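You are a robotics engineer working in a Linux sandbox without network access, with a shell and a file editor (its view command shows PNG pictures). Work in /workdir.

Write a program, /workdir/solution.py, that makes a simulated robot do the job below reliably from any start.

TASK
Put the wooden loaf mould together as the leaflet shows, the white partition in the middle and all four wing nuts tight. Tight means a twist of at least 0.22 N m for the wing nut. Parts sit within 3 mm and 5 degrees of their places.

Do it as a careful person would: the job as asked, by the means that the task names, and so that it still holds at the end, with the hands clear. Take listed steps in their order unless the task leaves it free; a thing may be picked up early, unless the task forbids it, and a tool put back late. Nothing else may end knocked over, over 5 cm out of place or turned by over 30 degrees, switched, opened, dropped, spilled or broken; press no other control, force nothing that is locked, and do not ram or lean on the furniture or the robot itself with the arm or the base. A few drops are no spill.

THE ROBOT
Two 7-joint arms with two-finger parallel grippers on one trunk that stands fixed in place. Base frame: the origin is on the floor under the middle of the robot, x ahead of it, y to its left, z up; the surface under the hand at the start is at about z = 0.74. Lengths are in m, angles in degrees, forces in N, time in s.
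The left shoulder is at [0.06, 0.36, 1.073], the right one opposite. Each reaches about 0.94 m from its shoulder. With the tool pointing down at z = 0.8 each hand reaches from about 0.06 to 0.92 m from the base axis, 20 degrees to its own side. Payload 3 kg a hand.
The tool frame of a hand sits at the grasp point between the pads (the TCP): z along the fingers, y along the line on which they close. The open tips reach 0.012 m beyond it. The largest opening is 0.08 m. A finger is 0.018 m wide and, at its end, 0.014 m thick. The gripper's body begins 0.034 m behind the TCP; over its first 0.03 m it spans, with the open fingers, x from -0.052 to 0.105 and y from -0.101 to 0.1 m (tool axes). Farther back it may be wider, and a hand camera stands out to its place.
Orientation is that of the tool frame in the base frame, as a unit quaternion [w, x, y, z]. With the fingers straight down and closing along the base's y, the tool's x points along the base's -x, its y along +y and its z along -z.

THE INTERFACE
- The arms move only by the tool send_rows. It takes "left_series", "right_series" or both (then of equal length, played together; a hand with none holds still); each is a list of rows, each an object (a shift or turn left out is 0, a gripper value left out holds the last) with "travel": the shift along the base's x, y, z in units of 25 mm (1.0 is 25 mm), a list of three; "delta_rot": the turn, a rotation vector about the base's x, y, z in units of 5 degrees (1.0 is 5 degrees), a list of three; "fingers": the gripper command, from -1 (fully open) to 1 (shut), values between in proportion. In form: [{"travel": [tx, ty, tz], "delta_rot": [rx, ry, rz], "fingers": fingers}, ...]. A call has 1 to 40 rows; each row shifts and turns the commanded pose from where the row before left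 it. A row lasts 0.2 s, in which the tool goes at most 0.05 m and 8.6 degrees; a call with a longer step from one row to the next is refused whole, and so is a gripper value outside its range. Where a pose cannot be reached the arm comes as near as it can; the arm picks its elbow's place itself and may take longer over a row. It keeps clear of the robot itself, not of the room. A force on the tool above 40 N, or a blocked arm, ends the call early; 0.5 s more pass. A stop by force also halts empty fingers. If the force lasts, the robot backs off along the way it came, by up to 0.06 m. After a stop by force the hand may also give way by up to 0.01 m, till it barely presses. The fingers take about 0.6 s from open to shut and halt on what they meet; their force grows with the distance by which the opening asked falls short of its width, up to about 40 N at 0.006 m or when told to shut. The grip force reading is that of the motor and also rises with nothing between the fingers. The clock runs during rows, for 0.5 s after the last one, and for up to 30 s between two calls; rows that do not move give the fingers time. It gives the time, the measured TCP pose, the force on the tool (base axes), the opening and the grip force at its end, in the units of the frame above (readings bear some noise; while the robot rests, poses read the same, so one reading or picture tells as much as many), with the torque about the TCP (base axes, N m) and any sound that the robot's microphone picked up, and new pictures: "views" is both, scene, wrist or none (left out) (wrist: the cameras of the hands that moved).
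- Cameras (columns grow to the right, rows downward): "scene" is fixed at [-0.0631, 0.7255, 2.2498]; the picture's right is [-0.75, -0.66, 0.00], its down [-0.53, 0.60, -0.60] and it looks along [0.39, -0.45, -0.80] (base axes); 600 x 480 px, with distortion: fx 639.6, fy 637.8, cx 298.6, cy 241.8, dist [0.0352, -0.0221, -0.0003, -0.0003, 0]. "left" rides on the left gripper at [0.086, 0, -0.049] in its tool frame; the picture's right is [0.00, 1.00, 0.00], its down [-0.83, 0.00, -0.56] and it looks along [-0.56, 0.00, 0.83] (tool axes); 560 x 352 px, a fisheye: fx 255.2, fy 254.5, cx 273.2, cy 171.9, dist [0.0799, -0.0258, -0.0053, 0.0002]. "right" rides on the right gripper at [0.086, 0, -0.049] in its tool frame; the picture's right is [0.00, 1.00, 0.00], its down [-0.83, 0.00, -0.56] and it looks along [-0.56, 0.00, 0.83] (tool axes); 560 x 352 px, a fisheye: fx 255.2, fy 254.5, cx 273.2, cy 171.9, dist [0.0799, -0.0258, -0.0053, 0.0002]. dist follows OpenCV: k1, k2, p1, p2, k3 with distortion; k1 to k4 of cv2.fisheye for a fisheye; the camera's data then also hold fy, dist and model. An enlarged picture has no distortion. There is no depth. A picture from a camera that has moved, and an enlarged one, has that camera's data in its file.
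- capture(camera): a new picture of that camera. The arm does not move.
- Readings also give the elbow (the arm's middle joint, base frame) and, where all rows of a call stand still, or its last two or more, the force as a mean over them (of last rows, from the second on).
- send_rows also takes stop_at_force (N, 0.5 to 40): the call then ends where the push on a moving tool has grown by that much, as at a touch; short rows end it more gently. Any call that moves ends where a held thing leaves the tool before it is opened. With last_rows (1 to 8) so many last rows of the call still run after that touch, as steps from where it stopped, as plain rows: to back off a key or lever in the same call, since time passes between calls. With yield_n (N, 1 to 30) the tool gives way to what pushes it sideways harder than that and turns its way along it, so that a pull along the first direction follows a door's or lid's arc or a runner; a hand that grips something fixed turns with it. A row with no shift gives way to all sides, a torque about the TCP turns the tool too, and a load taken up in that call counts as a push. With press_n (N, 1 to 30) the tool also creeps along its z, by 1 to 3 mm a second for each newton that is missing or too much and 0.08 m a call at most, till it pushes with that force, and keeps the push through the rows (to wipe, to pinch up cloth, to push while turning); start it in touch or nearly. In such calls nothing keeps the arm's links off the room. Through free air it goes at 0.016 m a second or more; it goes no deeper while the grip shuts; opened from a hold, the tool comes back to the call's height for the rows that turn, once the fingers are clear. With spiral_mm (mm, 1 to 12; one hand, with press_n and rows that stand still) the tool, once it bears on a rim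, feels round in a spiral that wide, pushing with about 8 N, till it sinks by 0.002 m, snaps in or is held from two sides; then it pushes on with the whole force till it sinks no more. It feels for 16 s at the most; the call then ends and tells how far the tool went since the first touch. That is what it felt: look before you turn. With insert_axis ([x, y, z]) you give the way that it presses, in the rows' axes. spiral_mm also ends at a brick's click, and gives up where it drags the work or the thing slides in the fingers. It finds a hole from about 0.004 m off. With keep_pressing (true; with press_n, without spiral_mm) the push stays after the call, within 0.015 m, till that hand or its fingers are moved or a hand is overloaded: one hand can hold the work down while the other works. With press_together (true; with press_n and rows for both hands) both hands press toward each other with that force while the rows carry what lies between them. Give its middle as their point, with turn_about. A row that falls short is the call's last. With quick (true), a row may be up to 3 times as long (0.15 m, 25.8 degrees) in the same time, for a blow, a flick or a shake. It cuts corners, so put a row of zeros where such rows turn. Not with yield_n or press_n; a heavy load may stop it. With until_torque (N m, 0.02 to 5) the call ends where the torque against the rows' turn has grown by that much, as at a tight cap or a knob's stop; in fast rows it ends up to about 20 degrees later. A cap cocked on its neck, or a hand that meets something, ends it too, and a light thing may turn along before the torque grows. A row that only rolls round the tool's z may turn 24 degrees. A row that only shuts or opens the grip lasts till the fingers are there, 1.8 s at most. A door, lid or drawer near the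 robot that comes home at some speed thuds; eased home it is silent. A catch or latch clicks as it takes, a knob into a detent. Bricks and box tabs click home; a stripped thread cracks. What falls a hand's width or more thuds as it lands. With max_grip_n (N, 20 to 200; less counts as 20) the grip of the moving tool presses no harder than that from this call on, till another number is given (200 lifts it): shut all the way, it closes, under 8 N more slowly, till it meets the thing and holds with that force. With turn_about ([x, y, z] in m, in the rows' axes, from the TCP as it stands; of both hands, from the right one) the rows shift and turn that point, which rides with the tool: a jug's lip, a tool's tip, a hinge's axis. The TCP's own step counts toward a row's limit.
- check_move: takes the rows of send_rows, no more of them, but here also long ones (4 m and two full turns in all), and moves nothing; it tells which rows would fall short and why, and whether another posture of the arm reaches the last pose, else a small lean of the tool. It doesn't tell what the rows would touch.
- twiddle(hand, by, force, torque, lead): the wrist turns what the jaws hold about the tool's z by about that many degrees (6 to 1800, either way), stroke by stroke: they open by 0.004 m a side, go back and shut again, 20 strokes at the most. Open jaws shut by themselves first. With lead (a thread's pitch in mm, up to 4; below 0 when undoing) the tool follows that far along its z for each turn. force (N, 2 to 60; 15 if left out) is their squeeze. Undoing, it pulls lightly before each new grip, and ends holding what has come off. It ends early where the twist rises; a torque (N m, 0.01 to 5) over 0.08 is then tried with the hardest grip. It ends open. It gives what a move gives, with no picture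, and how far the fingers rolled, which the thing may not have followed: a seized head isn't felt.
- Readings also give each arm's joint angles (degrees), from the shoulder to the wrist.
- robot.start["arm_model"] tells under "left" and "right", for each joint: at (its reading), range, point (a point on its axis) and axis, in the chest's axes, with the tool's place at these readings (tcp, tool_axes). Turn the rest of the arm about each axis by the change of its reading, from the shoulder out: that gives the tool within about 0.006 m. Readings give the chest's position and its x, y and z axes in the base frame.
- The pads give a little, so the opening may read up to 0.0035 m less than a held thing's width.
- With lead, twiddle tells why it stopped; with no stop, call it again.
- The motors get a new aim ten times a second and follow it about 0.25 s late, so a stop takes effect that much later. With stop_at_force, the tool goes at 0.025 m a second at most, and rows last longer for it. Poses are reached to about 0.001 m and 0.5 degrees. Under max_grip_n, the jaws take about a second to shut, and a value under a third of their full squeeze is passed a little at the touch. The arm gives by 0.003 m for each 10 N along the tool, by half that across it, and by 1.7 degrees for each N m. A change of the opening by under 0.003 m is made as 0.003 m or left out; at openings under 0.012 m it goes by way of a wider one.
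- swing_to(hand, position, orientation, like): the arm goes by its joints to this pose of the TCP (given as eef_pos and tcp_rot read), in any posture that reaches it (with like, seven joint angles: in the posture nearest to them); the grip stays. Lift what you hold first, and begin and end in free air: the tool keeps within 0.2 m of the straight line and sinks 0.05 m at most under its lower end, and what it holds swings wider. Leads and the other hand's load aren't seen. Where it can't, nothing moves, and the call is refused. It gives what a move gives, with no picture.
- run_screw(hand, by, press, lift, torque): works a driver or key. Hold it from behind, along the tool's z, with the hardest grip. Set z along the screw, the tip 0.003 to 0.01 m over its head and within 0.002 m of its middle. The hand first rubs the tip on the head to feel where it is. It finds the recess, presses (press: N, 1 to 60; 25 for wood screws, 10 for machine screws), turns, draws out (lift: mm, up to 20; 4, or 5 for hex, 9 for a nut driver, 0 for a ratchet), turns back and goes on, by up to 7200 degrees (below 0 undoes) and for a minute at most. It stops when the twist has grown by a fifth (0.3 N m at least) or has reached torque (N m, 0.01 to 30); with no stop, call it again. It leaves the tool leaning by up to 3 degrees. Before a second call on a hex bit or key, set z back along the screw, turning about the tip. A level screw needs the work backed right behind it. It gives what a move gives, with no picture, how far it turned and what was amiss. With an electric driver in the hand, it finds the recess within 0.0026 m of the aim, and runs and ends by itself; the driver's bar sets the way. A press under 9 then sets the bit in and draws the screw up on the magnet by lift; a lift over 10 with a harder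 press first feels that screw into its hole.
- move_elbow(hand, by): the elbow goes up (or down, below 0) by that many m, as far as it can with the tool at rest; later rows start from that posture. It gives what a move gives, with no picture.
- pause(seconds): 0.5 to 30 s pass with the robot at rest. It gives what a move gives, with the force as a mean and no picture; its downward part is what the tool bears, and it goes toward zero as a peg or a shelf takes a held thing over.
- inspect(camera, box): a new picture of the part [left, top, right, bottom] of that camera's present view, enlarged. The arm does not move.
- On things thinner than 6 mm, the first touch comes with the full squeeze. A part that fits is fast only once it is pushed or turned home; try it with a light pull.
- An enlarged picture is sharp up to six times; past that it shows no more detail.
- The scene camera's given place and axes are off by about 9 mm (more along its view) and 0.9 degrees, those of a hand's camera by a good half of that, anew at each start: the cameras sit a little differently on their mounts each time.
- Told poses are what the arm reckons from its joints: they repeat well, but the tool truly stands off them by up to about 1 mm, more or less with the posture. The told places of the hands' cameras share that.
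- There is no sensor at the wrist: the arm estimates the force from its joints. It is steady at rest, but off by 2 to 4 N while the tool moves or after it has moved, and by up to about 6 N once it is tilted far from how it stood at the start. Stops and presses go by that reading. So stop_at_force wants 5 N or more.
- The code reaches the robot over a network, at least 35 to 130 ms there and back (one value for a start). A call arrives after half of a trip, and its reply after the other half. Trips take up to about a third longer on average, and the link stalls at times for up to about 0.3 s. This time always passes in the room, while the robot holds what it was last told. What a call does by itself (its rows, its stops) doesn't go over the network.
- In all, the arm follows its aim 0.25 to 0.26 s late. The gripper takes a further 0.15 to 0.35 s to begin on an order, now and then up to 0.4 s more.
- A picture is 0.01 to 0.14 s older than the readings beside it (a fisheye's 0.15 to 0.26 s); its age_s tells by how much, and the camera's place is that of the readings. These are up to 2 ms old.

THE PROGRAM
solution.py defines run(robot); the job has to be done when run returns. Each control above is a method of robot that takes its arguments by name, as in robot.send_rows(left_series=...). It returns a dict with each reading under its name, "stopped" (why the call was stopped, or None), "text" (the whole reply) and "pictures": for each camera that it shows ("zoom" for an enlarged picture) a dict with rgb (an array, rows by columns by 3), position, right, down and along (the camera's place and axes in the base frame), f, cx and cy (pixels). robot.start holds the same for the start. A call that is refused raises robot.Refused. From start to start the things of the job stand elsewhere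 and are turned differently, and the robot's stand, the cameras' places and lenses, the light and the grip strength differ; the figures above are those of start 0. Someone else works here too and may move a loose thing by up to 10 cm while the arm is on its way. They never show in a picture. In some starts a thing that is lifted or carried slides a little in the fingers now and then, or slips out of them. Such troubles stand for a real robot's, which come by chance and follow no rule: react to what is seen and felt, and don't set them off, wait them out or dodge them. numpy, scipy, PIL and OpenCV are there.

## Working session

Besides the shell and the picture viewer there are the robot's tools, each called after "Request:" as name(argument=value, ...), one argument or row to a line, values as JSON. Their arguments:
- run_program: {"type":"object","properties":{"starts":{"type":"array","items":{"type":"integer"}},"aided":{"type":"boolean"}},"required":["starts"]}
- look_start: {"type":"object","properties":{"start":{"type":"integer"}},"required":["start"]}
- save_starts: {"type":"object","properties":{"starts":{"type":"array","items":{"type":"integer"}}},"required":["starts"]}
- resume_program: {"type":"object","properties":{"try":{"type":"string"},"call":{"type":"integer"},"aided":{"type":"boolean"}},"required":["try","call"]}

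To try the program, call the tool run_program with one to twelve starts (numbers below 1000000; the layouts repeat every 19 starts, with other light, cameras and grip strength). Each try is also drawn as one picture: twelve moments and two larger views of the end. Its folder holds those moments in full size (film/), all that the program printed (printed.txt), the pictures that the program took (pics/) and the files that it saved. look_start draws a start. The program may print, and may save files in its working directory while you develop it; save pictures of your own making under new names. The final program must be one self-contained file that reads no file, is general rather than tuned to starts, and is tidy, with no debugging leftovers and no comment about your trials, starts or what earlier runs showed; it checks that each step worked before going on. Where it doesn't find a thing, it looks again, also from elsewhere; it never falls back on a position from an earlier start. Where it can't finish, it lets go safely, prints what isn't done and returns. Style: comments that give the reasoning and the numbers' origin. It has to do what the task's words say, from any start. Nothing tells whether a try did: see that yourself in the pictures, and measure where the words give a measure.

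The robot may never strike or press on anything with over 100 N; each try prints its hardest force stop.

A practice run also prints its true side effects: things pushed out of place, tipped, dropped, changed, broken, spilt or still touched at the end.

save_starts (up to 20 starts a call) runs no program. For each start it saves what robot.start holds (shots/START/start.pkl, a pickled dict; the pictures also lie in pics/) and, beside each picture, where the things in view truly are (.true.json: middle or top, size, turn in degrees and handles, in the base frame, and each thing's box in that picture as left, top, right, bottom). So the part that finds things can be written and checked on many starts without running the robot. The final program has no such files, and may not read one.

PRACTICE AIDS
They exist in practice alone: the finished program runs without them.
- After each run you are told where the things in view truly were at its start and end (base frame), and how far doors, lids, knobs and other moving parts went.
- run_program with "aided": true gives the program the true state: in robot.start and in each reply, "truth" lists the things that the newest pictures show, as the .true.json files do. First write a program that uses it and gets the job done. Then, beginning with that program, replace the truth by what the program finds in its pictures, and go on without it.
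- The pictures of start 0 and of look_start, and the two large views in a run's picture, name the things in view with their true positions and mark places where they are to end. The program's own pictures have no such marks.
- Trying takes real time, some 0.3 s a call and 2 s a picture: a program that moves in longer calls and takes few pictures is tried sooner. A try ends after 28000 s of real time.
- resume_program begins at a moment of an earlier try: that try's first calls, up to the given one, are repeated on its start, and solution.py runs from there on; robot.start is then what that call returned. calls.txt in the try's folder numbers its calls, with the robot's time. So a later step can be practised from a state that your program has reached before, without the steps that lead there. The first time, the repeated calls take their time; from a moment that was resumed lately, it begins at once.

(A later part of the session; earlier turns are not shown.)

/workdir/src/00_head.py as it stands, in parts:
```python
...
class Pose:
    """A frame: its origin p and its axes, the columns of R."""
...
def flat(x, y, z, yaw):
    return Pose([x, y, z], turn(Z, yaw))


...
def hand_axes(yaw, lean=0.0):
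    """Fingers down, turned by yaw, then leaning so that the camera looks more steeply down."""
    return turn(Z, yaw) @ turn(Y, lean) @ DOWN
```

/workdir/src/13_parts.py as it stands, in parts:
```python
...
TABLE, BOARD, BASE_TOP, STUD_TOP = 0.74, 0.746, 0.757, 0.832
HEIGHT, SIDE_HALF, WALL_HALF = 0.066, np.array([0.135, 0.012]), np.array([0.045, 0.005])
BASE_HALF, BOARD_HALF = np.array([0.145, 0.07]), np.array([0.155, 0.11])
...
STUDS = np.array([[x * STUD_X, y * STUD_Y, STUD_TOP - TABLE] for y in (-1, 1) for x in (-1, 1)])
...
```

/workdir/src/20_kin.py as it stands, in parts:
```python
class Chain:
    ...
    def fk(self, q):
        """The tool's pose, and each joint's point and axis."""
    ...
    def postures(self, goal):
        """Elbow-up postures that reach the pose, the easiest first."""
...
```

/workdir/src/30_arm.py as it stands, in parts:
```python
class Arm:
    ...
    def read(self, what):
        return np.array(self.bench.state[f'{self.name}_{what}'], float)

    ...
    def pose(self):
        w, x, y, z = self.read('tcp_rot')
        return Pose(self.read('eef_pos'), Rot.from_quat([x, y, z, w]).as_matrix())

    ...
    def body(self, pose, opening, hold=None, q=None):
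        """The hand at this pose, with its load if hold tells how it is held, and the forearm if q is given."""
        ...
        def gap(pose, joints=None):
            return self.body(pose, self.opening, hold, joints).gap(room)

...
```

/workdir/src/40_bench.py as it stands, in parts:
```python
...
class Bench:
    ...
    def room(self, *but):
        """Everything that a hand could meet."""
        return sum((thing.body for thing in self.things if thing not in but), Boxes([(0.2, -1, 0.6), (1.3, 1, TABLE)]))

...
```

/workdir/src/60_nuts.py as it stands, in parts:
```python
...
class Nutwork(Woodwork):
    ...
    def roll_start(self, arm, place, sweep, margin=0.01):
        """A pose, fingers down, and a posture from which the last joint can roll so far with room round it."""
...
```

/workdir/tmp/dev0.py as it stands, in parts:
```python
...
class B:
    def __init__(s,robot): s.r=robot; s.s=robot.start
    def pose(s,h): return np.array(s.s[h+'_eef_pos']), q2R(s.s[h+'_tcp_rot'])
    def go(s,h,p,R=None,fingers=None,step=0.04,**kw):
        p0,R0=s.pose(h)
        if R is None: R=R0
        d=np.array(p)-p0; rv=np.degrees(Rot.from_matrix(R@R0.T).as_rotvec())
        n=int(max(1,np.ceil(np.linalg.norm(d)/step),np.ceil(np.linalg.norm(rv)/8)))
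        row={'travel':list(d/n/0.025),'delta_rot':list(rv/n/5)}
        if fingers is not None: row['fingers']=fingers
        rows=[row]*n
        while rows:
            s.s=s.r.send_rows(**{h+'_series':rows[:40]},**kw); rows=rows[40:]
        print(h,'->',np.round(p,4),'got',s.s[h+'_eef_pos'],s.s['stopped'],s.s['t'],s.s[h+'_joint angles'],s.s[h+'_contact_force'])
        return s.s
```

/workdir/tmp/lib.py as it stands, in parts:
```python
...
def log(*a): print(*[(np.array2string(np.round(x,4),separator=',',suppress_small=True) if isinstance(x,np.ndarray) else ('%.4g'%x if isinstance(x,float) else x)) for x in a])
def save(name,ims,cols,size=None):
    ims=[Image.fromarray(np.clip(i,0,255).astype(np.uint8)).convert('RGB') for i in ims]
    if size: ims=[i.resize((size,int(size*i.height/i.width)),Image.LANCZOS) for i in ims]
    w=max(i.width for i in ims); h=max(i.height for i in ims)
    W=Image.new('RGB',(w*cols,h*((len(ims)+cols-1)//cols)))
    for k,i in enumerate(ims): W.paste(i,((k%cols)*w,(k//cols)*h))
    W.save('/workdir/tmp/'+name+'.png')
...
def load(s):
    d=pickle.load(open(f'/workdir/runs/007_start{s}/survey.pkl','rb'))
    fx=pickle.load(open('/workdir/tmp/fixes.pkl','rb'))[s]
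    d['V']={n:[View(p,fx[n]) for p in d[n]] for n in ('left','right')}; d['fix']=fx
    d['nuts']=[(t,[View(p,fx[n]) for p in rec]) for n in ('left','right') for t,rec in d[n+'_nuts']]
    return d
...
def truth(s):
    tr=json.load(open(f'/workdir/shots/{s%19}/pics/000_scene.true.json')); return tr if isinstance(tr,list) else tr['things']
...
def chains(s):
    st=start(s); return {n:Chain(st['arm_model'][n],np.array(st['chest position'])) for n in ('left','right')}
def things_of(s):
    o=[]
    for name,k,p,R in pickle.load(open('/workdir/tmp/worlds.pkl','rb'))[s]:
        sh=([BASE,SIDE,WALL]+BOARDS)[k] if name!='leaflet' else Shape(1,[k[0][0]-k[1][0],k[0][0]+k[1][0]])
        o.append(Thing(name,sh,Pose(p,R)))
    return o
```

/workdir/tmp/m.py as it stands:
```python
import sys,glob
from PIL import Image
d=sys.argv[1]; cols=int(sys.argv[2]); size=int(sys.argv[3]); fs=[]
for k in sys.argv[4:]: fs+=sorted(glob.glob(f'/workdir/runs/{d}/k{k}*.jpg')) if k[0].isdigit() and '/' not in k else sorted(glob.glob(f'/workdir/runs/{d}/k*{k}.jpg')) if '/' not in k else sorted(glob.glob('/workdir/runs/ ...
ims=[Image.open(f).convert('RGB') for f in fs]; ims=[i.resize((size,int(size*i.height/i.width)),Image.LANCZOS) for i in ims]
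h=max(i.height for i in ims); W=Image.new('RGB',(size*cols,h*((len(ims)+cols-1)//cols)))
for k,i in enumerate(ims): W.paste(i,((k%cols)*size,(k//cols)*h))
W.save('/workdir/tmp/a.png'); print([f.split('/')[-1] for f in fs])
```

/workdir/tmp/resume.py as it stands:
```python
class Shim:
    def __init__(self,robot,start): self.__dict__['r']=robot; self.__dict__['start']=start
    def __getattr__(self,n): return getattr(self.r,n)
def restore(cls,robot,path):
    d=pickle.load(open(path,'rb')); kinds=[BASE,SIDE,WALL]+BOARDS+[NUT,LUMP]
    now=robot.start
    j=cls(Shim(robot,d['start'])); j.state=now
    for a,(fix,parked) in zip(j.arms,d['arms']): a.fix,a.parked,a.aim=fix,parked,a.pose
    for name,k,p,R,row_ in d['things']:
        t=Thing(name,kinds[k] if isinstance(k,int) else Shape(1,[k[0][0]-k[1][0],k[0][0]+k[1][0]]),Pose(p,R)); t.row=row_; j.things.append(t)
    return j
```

```bash
cd /workdir; cat runs/019_start10/log.txt | cut -c1-250
```

```text
down Tz [0.02,0.02] yaw 30.38 aim 30.40 [0.5716,0.0705,0.8404] [-0.2,-0.5, 1.5] op 0.0216 []
before side yaw -92.23 0.7347 92
before side yaw 87.83 0.7532 77
shut Tz [-0.01, 0.02] yaw 30.38 aim 30.39 [0.5717,0.0703,0.8404] [ 1.2,-1.7, 2. ] op 0.0118 []
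15 Tz [-0.1 ,-0.13] yaw 15.51 aim 15.42 [0.572 ,0.0704,0.8408] [0.1,1.7,5.2] op 0.0110 []
step 0 Tz [-0.07,-0.06] yaw 13.55 aim 13.46 [0.572 ,0.0704,0.8409] [0.7,0.5,5.5] op 0.0108 []
step 1 Tz [0.05,0.08] yaw 11.48 aim 11.49 [0.572 ,0.0704,0.841 ] [ 1.3,-0.4, 4.6] op 0.0108 []
step 2 Tz [0.2 ,0.07] yaw 9.76 aim 9.64 [0.572 ,0.0704,0.841 ] [0.7,0.4,5. ] op 0.0108 []
step 3 Tz [0.12,0.14] yaw 7.68 aim 7.77 [0.572 ,0.0704,0.841 ] [0.,2.,6.] op 0.0110 []
    side yaw -92.34 0.7152 115
    side yaw 87.75 0.8453 27
step 4 Tz [0.28,0.14] yaw 5.62 aim 5.82 [0.5721,0.0704,0.841 ] [-1.1, 1.1, 6.4] op 0.0110 []
step 5 Tz [0.2,0.2] yaw 3.78 aim 3.89 [0.5721,0.0704,0.841 ] [ 1.2,-0.8, 3.8] op 0.0110 []
step 6 Tz [0.19,0.17] yaw 1.95 aim 1.96 [0.5721,0.0704,0.841 ] [ 0.7,-0.9, 5.5] op 0.0110 []
step 7 Tz [0.29,0.2 ] yaw -0.23 aim 0.00 [0.5721,0.0704,0.841 ] [0.5,0.2,4.5] op 0.0110 []
    side yaw -92.38 0.7087 87
    side yaw 87.63 0.9299 19
step 8 Tz [0.4 ,0.19] yaw -2.18 aim -1.96 [0.5721,0.0704,0.841 ] [ 0.7,-0.7, 5.1] op 0.0110 []
step 9 Tz [0.32,0.39] yaw -4.24 aim -3.91 [0.5721,0.0704,0.841 ] [ 0.7,-0.8, 5.3] op 0.0110 []
step 10 Tz [0.43,0.22] yaw -6.31 aim -5.95 [0.5722,0.0704,0.841 ] [-1.8, 1.5, 5. ] op 0.0110 []
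step 11 Tz [0.41,0.29] yaw -7.91 aim -7.86 [0.5722,0.0704,0.841 ] [-0.7, 0.3, 4.1] op 0.0110 []
    side yaw -92.46 0.7242 78
    side yaw 87.67 0.8548 18
step 12 Tz [0.4 ,0.26] yaw -10.10 aim -9.83 [0.5722,0.0704,0.841 ] [-0.9,-1.2, 4.4] op 0.0113 []
step 13 Tz [0.3,0.3] yaw -12.06 aim -11.83 [0.5723,0.0704,0.841 ] [1.2,0.4,6.7] op 0.0113 []
step 14 Tz [0.35,0.49] yaw -13.90 aim -13.73 [0.5723,0.0705,0.841 ] [ 1.8,-1.3, 3. ] op 0.0113 []
step 15 Tz [0.56,0.5 ] yaw -15.87 aim -15.65 [0.5723,0.0705,0.841 ] [ 2.5,-0.9, 3.7] op 0.0113 []
    side yaw -92.51 0.7027 72
    side yaw 88.22 0.8465 15
step 16 Tz [0.57,0.45] yaw -17.95 aim -17.61 [0.5723,0.0705,0.841 ] [ 1.5,-0.3, 4.5] op 0.0113 []
step 17 Tz [0.44,0.4 ] yaw -19.81 aim -19.57 [0.5723,0.0705,0.841 ] [1.7,1. ,4.4] op 0.0113 []
step 18 Tz [0.59,0.37] yaw -21.79 aim -21.54 [0.5724,0.0705,0.841 ] [0.4,0.8,6.7] op 0.0113 []
step 19 Tz [0.6 ,0.42] yaw -23.90 aim -23.51 [0.5724,0.0705,0.841 ] [-0.4, 1.1, 6.6] op 0.0115 []
    side yaw -92.59 0.6547 71
    side yaw 87.72 0.6374 29
step 20 Tz [0.57,0.54] yaw -25.65 aim -25.43 [0.5724,0.0705,0.841 ] [ 1.3,-0.9, 4.9] op 0.0115 []
step 21 Tz [0.54,0.47] yaw -27.66 aim -27.39 [0.5724,0.0705,0.841 ] [-0.4, 1.1, 6. ] op 0.0115 []
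   [k001]
open Tz [0.01,0.02] yaw -27.66 aim -27.46 [0.5724,0.0705,0.841 ] [0.5,0.2,1.7] op 0.0302 []
after side yaw -92.70 0.6765 75
after side yaw 87.64 0.6602 33
```

```bash
cd /workdir; python3 - <<'EOF'
import glob,re,numpy as np
for f in sorted(glob.glob('runs/01[2356]_*/log.txt')):
    L=[l for l in open(f) if l.startswith('   hold')]
    out=[]
    for l in L:
        a=re.findall(r'\[([^\]]*)\]',l); d=np.array(eval('['+a[0]+']')); r=np.array(eval('['+a[1]+']'))
        out.append('%.1f/%.1f'%(np.linalg.norm(d),np.linalg.norm(r)))
    print(f[5:16],' '.join(out))
EOF
grep -h -i "slid\|slip\|left the tool" runs/*/printed.txt runs/*/log.txt | cut -c1-200 | head; python3 tmp/m.py 016_start4 3 500 036 037 038
```

```text
012_start0/ 
012_start13 
012_start3/ 
012_start7/ 
013_start10 0.5/0.1 0.5/0.3 0.2/0.1 0.0/0.2 0.7/0.2 0.6/0.1
013_start14 0.4/0.5 0.2/0.1 0.4/0.4 0.2/0.1
013_start4/ 2.0/0.3 0.5/0.2 0.4/0.4 0.7/0.3
013_start8/ 1.4/0.3 0.3/0.3 1.0/0.4 0.1/0.2
015_start10 0.4/0.1 0.1/0.1 0.1/0.3 0.4/0.3 0.1/0.1 1.3/0.1 1.8/0.6 1.5/0.1 0.3/0.1 0.8/0.3 0.5/0.6
015_start14 0.5/0.3 0.1/0.1 0.6/0.6 0.2/0.2 1.7/0.6 1.2/0.2 2.5/0.3 0.6/0.3 0.1/0.3 0.6/0.1
015_start4/ 0.5/0.2 0.5/0.4 0.4/0.3 0.5/0.6 1.1/0.3 0.9/0.6 1.3/1.0 0.7/0.6 2.1/0.9 0.6/0.9
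015_start8/ 0.4/0.1 0.2/0.3 0.6/0.2 0.2/0.2 1.5/0.1 0.6/0.3 0.8/0.6 1.0/0.2 1.4/0.5 0.4/0.7
016_start0/ 0.7/0.2 0.4/0.1 0.4/0.5 0.3/0.1 2.0/0.2 0.6/0.0 1.9/0.1 1.6/0.3 1.5/0.3 1.1/0.1
016_start10 0.4/0.2 0.2/0.1 0.2/0.1 0.4/0.5 1.5/0.2 2.6/0.8 1.2/0.4 0.5/0.1 0.6/0.2 0.5/0.8
016_start18 0.7/0.1 0.5/0.2 0.5/0.4 0.5/0.0 0.8/0.2 1.6/0.6 2.6/0.4 0.4/0.9 2.1/0.7 0.2/1.0
016_start4/ 0.3/0.3 0.8/0.5 0.6/0.3 0.7/0.8 1.2/0.2 0.6/0.5 1.5/1.0 1.2/0.3 2.1/0.7 0.4/1.0
   travel t 800 [ 0.6293,-0.026 , 0.8799] off 238 163.7 elbow 0.15 q7 154 stopped in row 21 (right hand): the held thing left the tool; the commanded pose is now the measured one
<run_path>.Trouble: the hand was stopped on its way: stopped in row 21 (right hand): the held thing left the tool; the commanded pose is now the measured one
['k036_study.jpg', 'k037_nuthold.jpg', 'k038_study.jpg']
```

View /workdir/tmp/a.png

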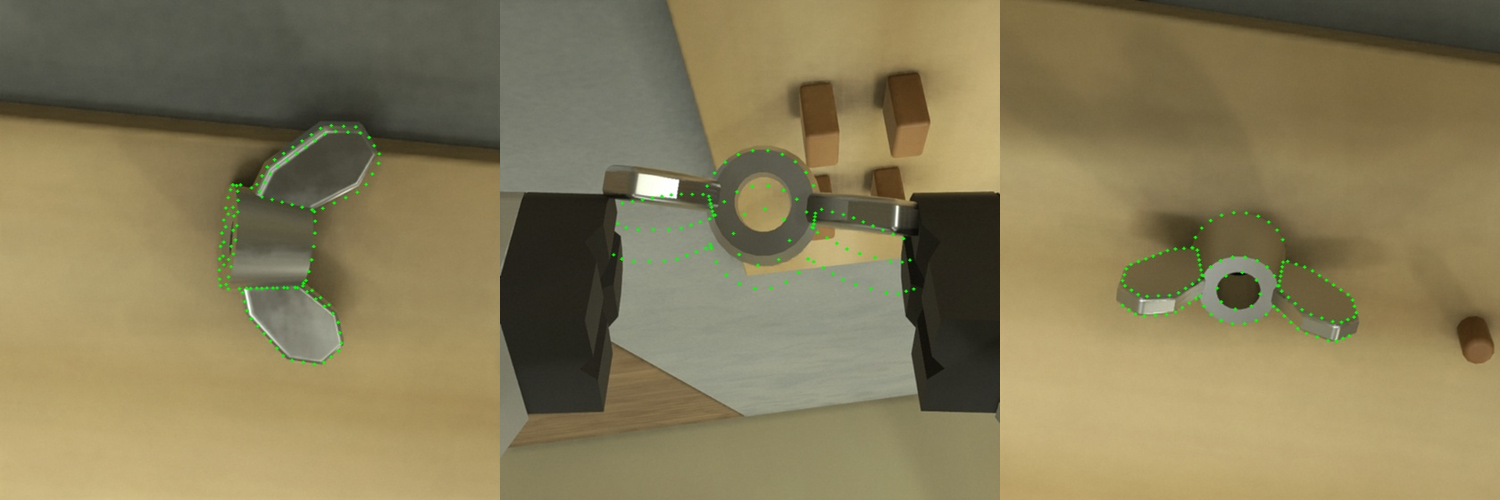

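```bash
cd /workdir; cat >> tmp/lib.py <<'EOF'
def st(*a,**k): pass
def keep(*a,**k): pass
exec(open('/workdir/tmp/resume.py').read())
class FakeRobot:
    class Refused(Exception): pass
    def __init__(self,start): self.start=dict(start)
def offline(path,cls=None):
    d=pickle.load(open(path,'rb')); return restore(cls or Nutwork,FakeRobot(d['start']),path)
def put(arm,q,opening=0.08):
    p=arm.chain.fk(q)[0]; s=arm.bench.state; x,y,z,w=Rot.from_matrix(p.R).as_quat()
    s[arm.name+'_eef_pos']=p.p; s[arm.name+'_tcp_rot']=[w,x,y,z]; s[arm.name+'_joint angles']=np.degrees(q); s[arm.name+'_opening']=opening; arm.aim=p
EOF
cat > tmp/t35.py <<'EOF'
exec(open('/workdir/tmp/lib.py').read())
j=offline('runs/016_start18/walls.pkl'); a=j.arms[0]
for t in j.things: log(t.name,t.pose.p,t.body.half[0])
for arm,p in ((a,[0.372,0.299]),(j.arms[1],[0.361,-0.205]),(a,[0.378,0.498])):
  for h in (0.855,0.9):
    for yaw in (0,120):
        P=Pose([*p,h],hand_axes(yaw)); ps=arm.chain.postures(P); log(p,h,yaw,[np.degrees(q).round() for q in ps],arm.body(P,0.08).gap(j.room()))
    log(j.roll_start(arm,np.array([*p,h]),200) is not None)
for arm in j.arms: log(arm.chain.axis[6]@arm.chain.tool.R[:,2])
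EOF
python3 tmp/t35.py; grep -A12 Traceback runs/016_start18/log.txt | grep "line" | head -20
```

```text
side [0.5549,0.0862,0.7567] [0.135,0.012,0.033]
side [0.6608,0.0789,0.7565] [0.135,0.012,0.033]
base [0.6092,0.084 ,0.7393] [0.145 ,0.07  ,0.0085]
partition [0.608 ,0.0839,0.7567] [0.045,0.005,0.033]
end wall [ 0.6021,-0.0114, 0.7553] [0.045,0.005,0.033]
end wall [0.6162,0.1831,0.7571] [0.045,0.005,0.033]
board [0.4833,0.4088,0.7392] [0.155,0.11 ,0.003]
board [ 0.4663,-0.2018, 0.7402] [0.155,0.11 ,0.003]
leaflet [0.8077,0.0164,0.8646] [0.2194,0.1556,0.0515]
nut [ 0.366,-0.258, 0.742] [0.017,0.017,0.01 ]
nut [ 0.364,-0.204, 0.742] [0.017,0.017,0.01 ]
nut [0.366,0.296,0.742] [0.017,0.017,0.01 ]
nut [0.378,0.498,0.742] [0.017,0.017,0.01 ]
[0.372, 0.299] 0.855 0 [] 0.03
[0.372, 0.299] 0.855 120 [] 0.03
False
[0.372, 0.299] 0.9 0 [] 0.03
[0.372, 0.299] 0.9 120 [] 0.03
False
[0.361, -0.205] 0.855 0 [] 0.03
[0.361, -0.205] 0.855 120 [] 0.03
False
[0.361, -0.205] 0.9 0 [array([ 17., -17.,  12., 167.,   7.,  30.,  22.])] 0.03
[0.361, -0.205] 0.9 120 [array([ 17., -17.,  12., 167.,   7.,  30., -98.])] 0.03
True
[0.378, 0.498] 0.855 0 [array([-13.,  -6., -11., 166.,  -3.,  20., -21.])] 0.03
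[0.378, 0.498] 0.855 120 [array([-13.,  -6., -11., 166.,  -3.,  20.,  99.])] 0.03
True
[0.378, 0.498] 0.9 0 [array([-14., -15., -10., 165.,  -6.,  30., -20.])] 0.03
[0.378, 0.498] 0.9 120 [array([-14., -15., -10., 166.,  -5.,  30., 100.])] 0.03
True
-1
1
  File "solution.py", line 1610, in run
  File "solution.py", line 1496, in turn_over
  File "solution.py", line 1388, in pinch
  File "solution.py", line 945, in travel
    stopped = self.line(*self.route(goal, q), step=0.045, spin=8.5, still=2)
  File "solution.py", line 1607, in run
  File "solution.py", line 1334, in study
  File "solution.py", line 1607, in run
  File "solution.py", line 1335, in study
  File "solution.py", line 939, in travel
  File "solution.py", line 1030, in make_way
  File "solution.py", line 1607, in run
  File "solution.py", line 1334, in study
  File "solution.py", line 1612, in run
  File "solution.py", line 1023, in park
  File "solution.py", line 945, in travel
    stopped = self.line(*self.route(goal, q), step=0.045, spin=8.5, still=2)
  File "solution.py", line 935, in route
```

```bash
cd /workdir; cat > tmp/t36.py <<'EOF'
exec(open('/workdir/tmp/lib.py').read())
W=pickle.load(open('tmp/worlds.pkl','rb')); print(sorted(W))
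ims=[]
for s in range(19):
    tr=truth(s); ch=chains(s)
    if s==0: print(tr[0])
    im=np.full((300,480,3),255,np.uint8)
    px=lambda p:(int(240-p[1]*400),int(300-(p[0]-0.28)*400))
    def box(p,yaw,h,c):
        P=flat(p[0],p[1],0,yaw)(np.array([[a*h[0],b*h[1],0] for a,b in((1,1),(1,-1),(-1,-1),(-1,1))]))
        cv2.polylines(im,[np.array([px(q) for q in P])],True,c,1)
    for t in tr:
        n=t['name']; p=t.get('middle'); yaw=[v for k,v in t.items() if 'turn' in k][0]
        if 'base' in n:
            box(p,yaw,BASE_HALF,(200,0,0)); B=flat(p[0],p[1],TABLE,yaw)
            st_=[min(np.linalg.norm((B(x)-c.point[0])[:2]) for c in ch.values()) for x in STUDS]
        elif 'side' in n: box(p,yaw,SIDE_HALF,(200,120,0))
        elif 'wall' in n or 'partition' in n: box(p,yaw+90,WALL_HALF,(0,0,0))
        elif 'board' in n: box(p,yaw+90,BOARD_HALF,(0,150,0))
        elif 'nut' in n: cv2.circle(im,px(p),6,(0,0,255),1)
        elif 'leaflet' in n: box(p,yaw,(0.21,0.04),(150,0,150))
    for c in ch.values():
        for r in (0.8,0.33): cv2.circle(im,px(c.point[0]),int(r*400),(180,180,180),1)
    cv2.putText(im,'%d %.3f'%(s,max(st_)),(5,20),0,0.6,(0,0,0),1); cv2.rectangle(im,(0,0),(479,299),(0,0,0),1)
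    ims.append(im)
save('a',ims,4)
c=chains(0)['left']
for m in (7,3,1):
  c.low[3],c.high[3]=np.radians([6+m,174-m])
  for z in (0.76,0.84,0.88,0.95):
    ok=[r for r in np.arange(0.25,0.85,0.005) if c.postures(Pose(c.point[0]*[1,1,0]+[r*0.9,-r*0.436,z],hand_axes(0)))]
    print(m,z,round(ok[0],3),round(ok[-1],3))
EOF
python3 tmp/t36.py
```

```text
[0, 2, 3, 5, 6, 7, 8, 9, 10, 11, 12, 14, 16, 17, 18]
{'name': 'studded base board', 'centre': [0.628, -0.056, 0.786], 'size': [0.29, 0.14, 0.092], 'yaw': -35.0, 'tilt': 0, 'foot_top_z': [0.74, 0.832], 'box': [254, 268, 293, 320]}Traceback (most recent call last):
  File "/workdir/tmp/t36.py", line 13, in <module>
    n=t['name']; p=t.get('middle'); yaw=[v for k,v in t.items() if 'turn' in k][0]
                                        ~~~~~~~~~~~~~~~~~~~~~~~~~~~~~~~~~~~~~~~^^^
IndexError: list index out of range
```

View /workdir/tmp/a.png

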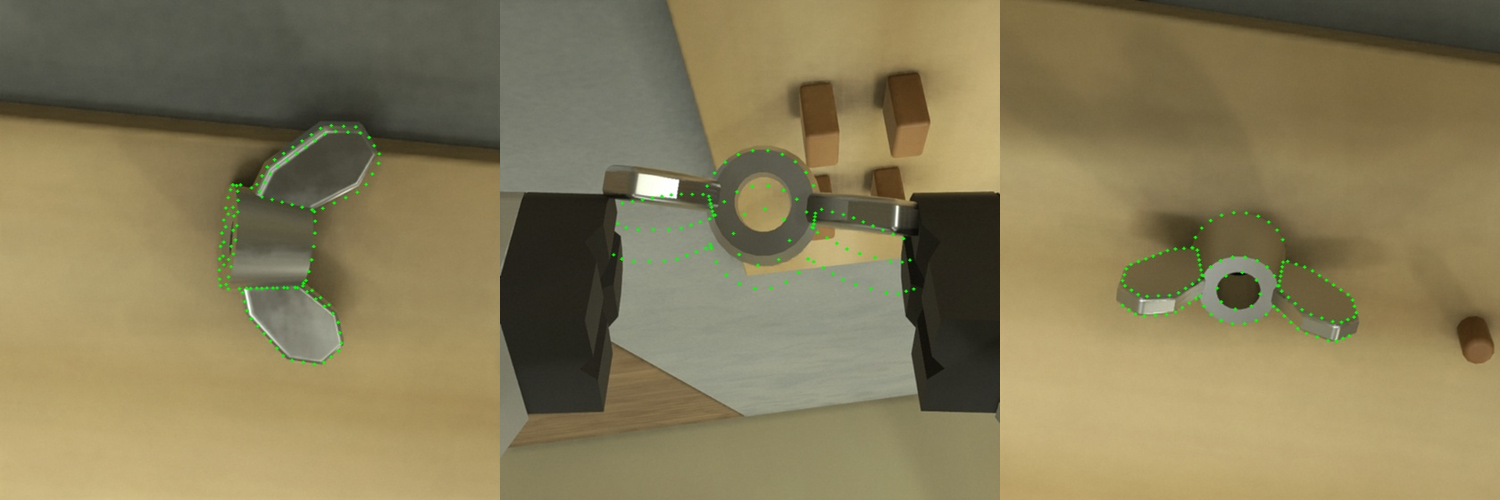

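```bash
cd /workdir; sed -i "s/p=t.get('middle'); yaw=\[v for k,v in t.items() if 'turn' in k\]\[0\]/p=t['centre']; yaw=t['yaw']/" tmp/t36.py; python3 tmp/t36.py | tail -12
```

```text
7 0.76 0.32 0.795
7 0.84 0.34 0.805
7 0.88 0.34 0.805
7 0.95 0.33 0.8
3 0.76 0.295 0.795
3 0.84 0.32 0.805
3 0.88 0.32 0.805
3 0.95 0.305 0.8
1 0.76 0.28 0.795
1 0.84 0.305 0.805
1 0.88 0.31 0.805
1 0.95 0.29 0.8
```

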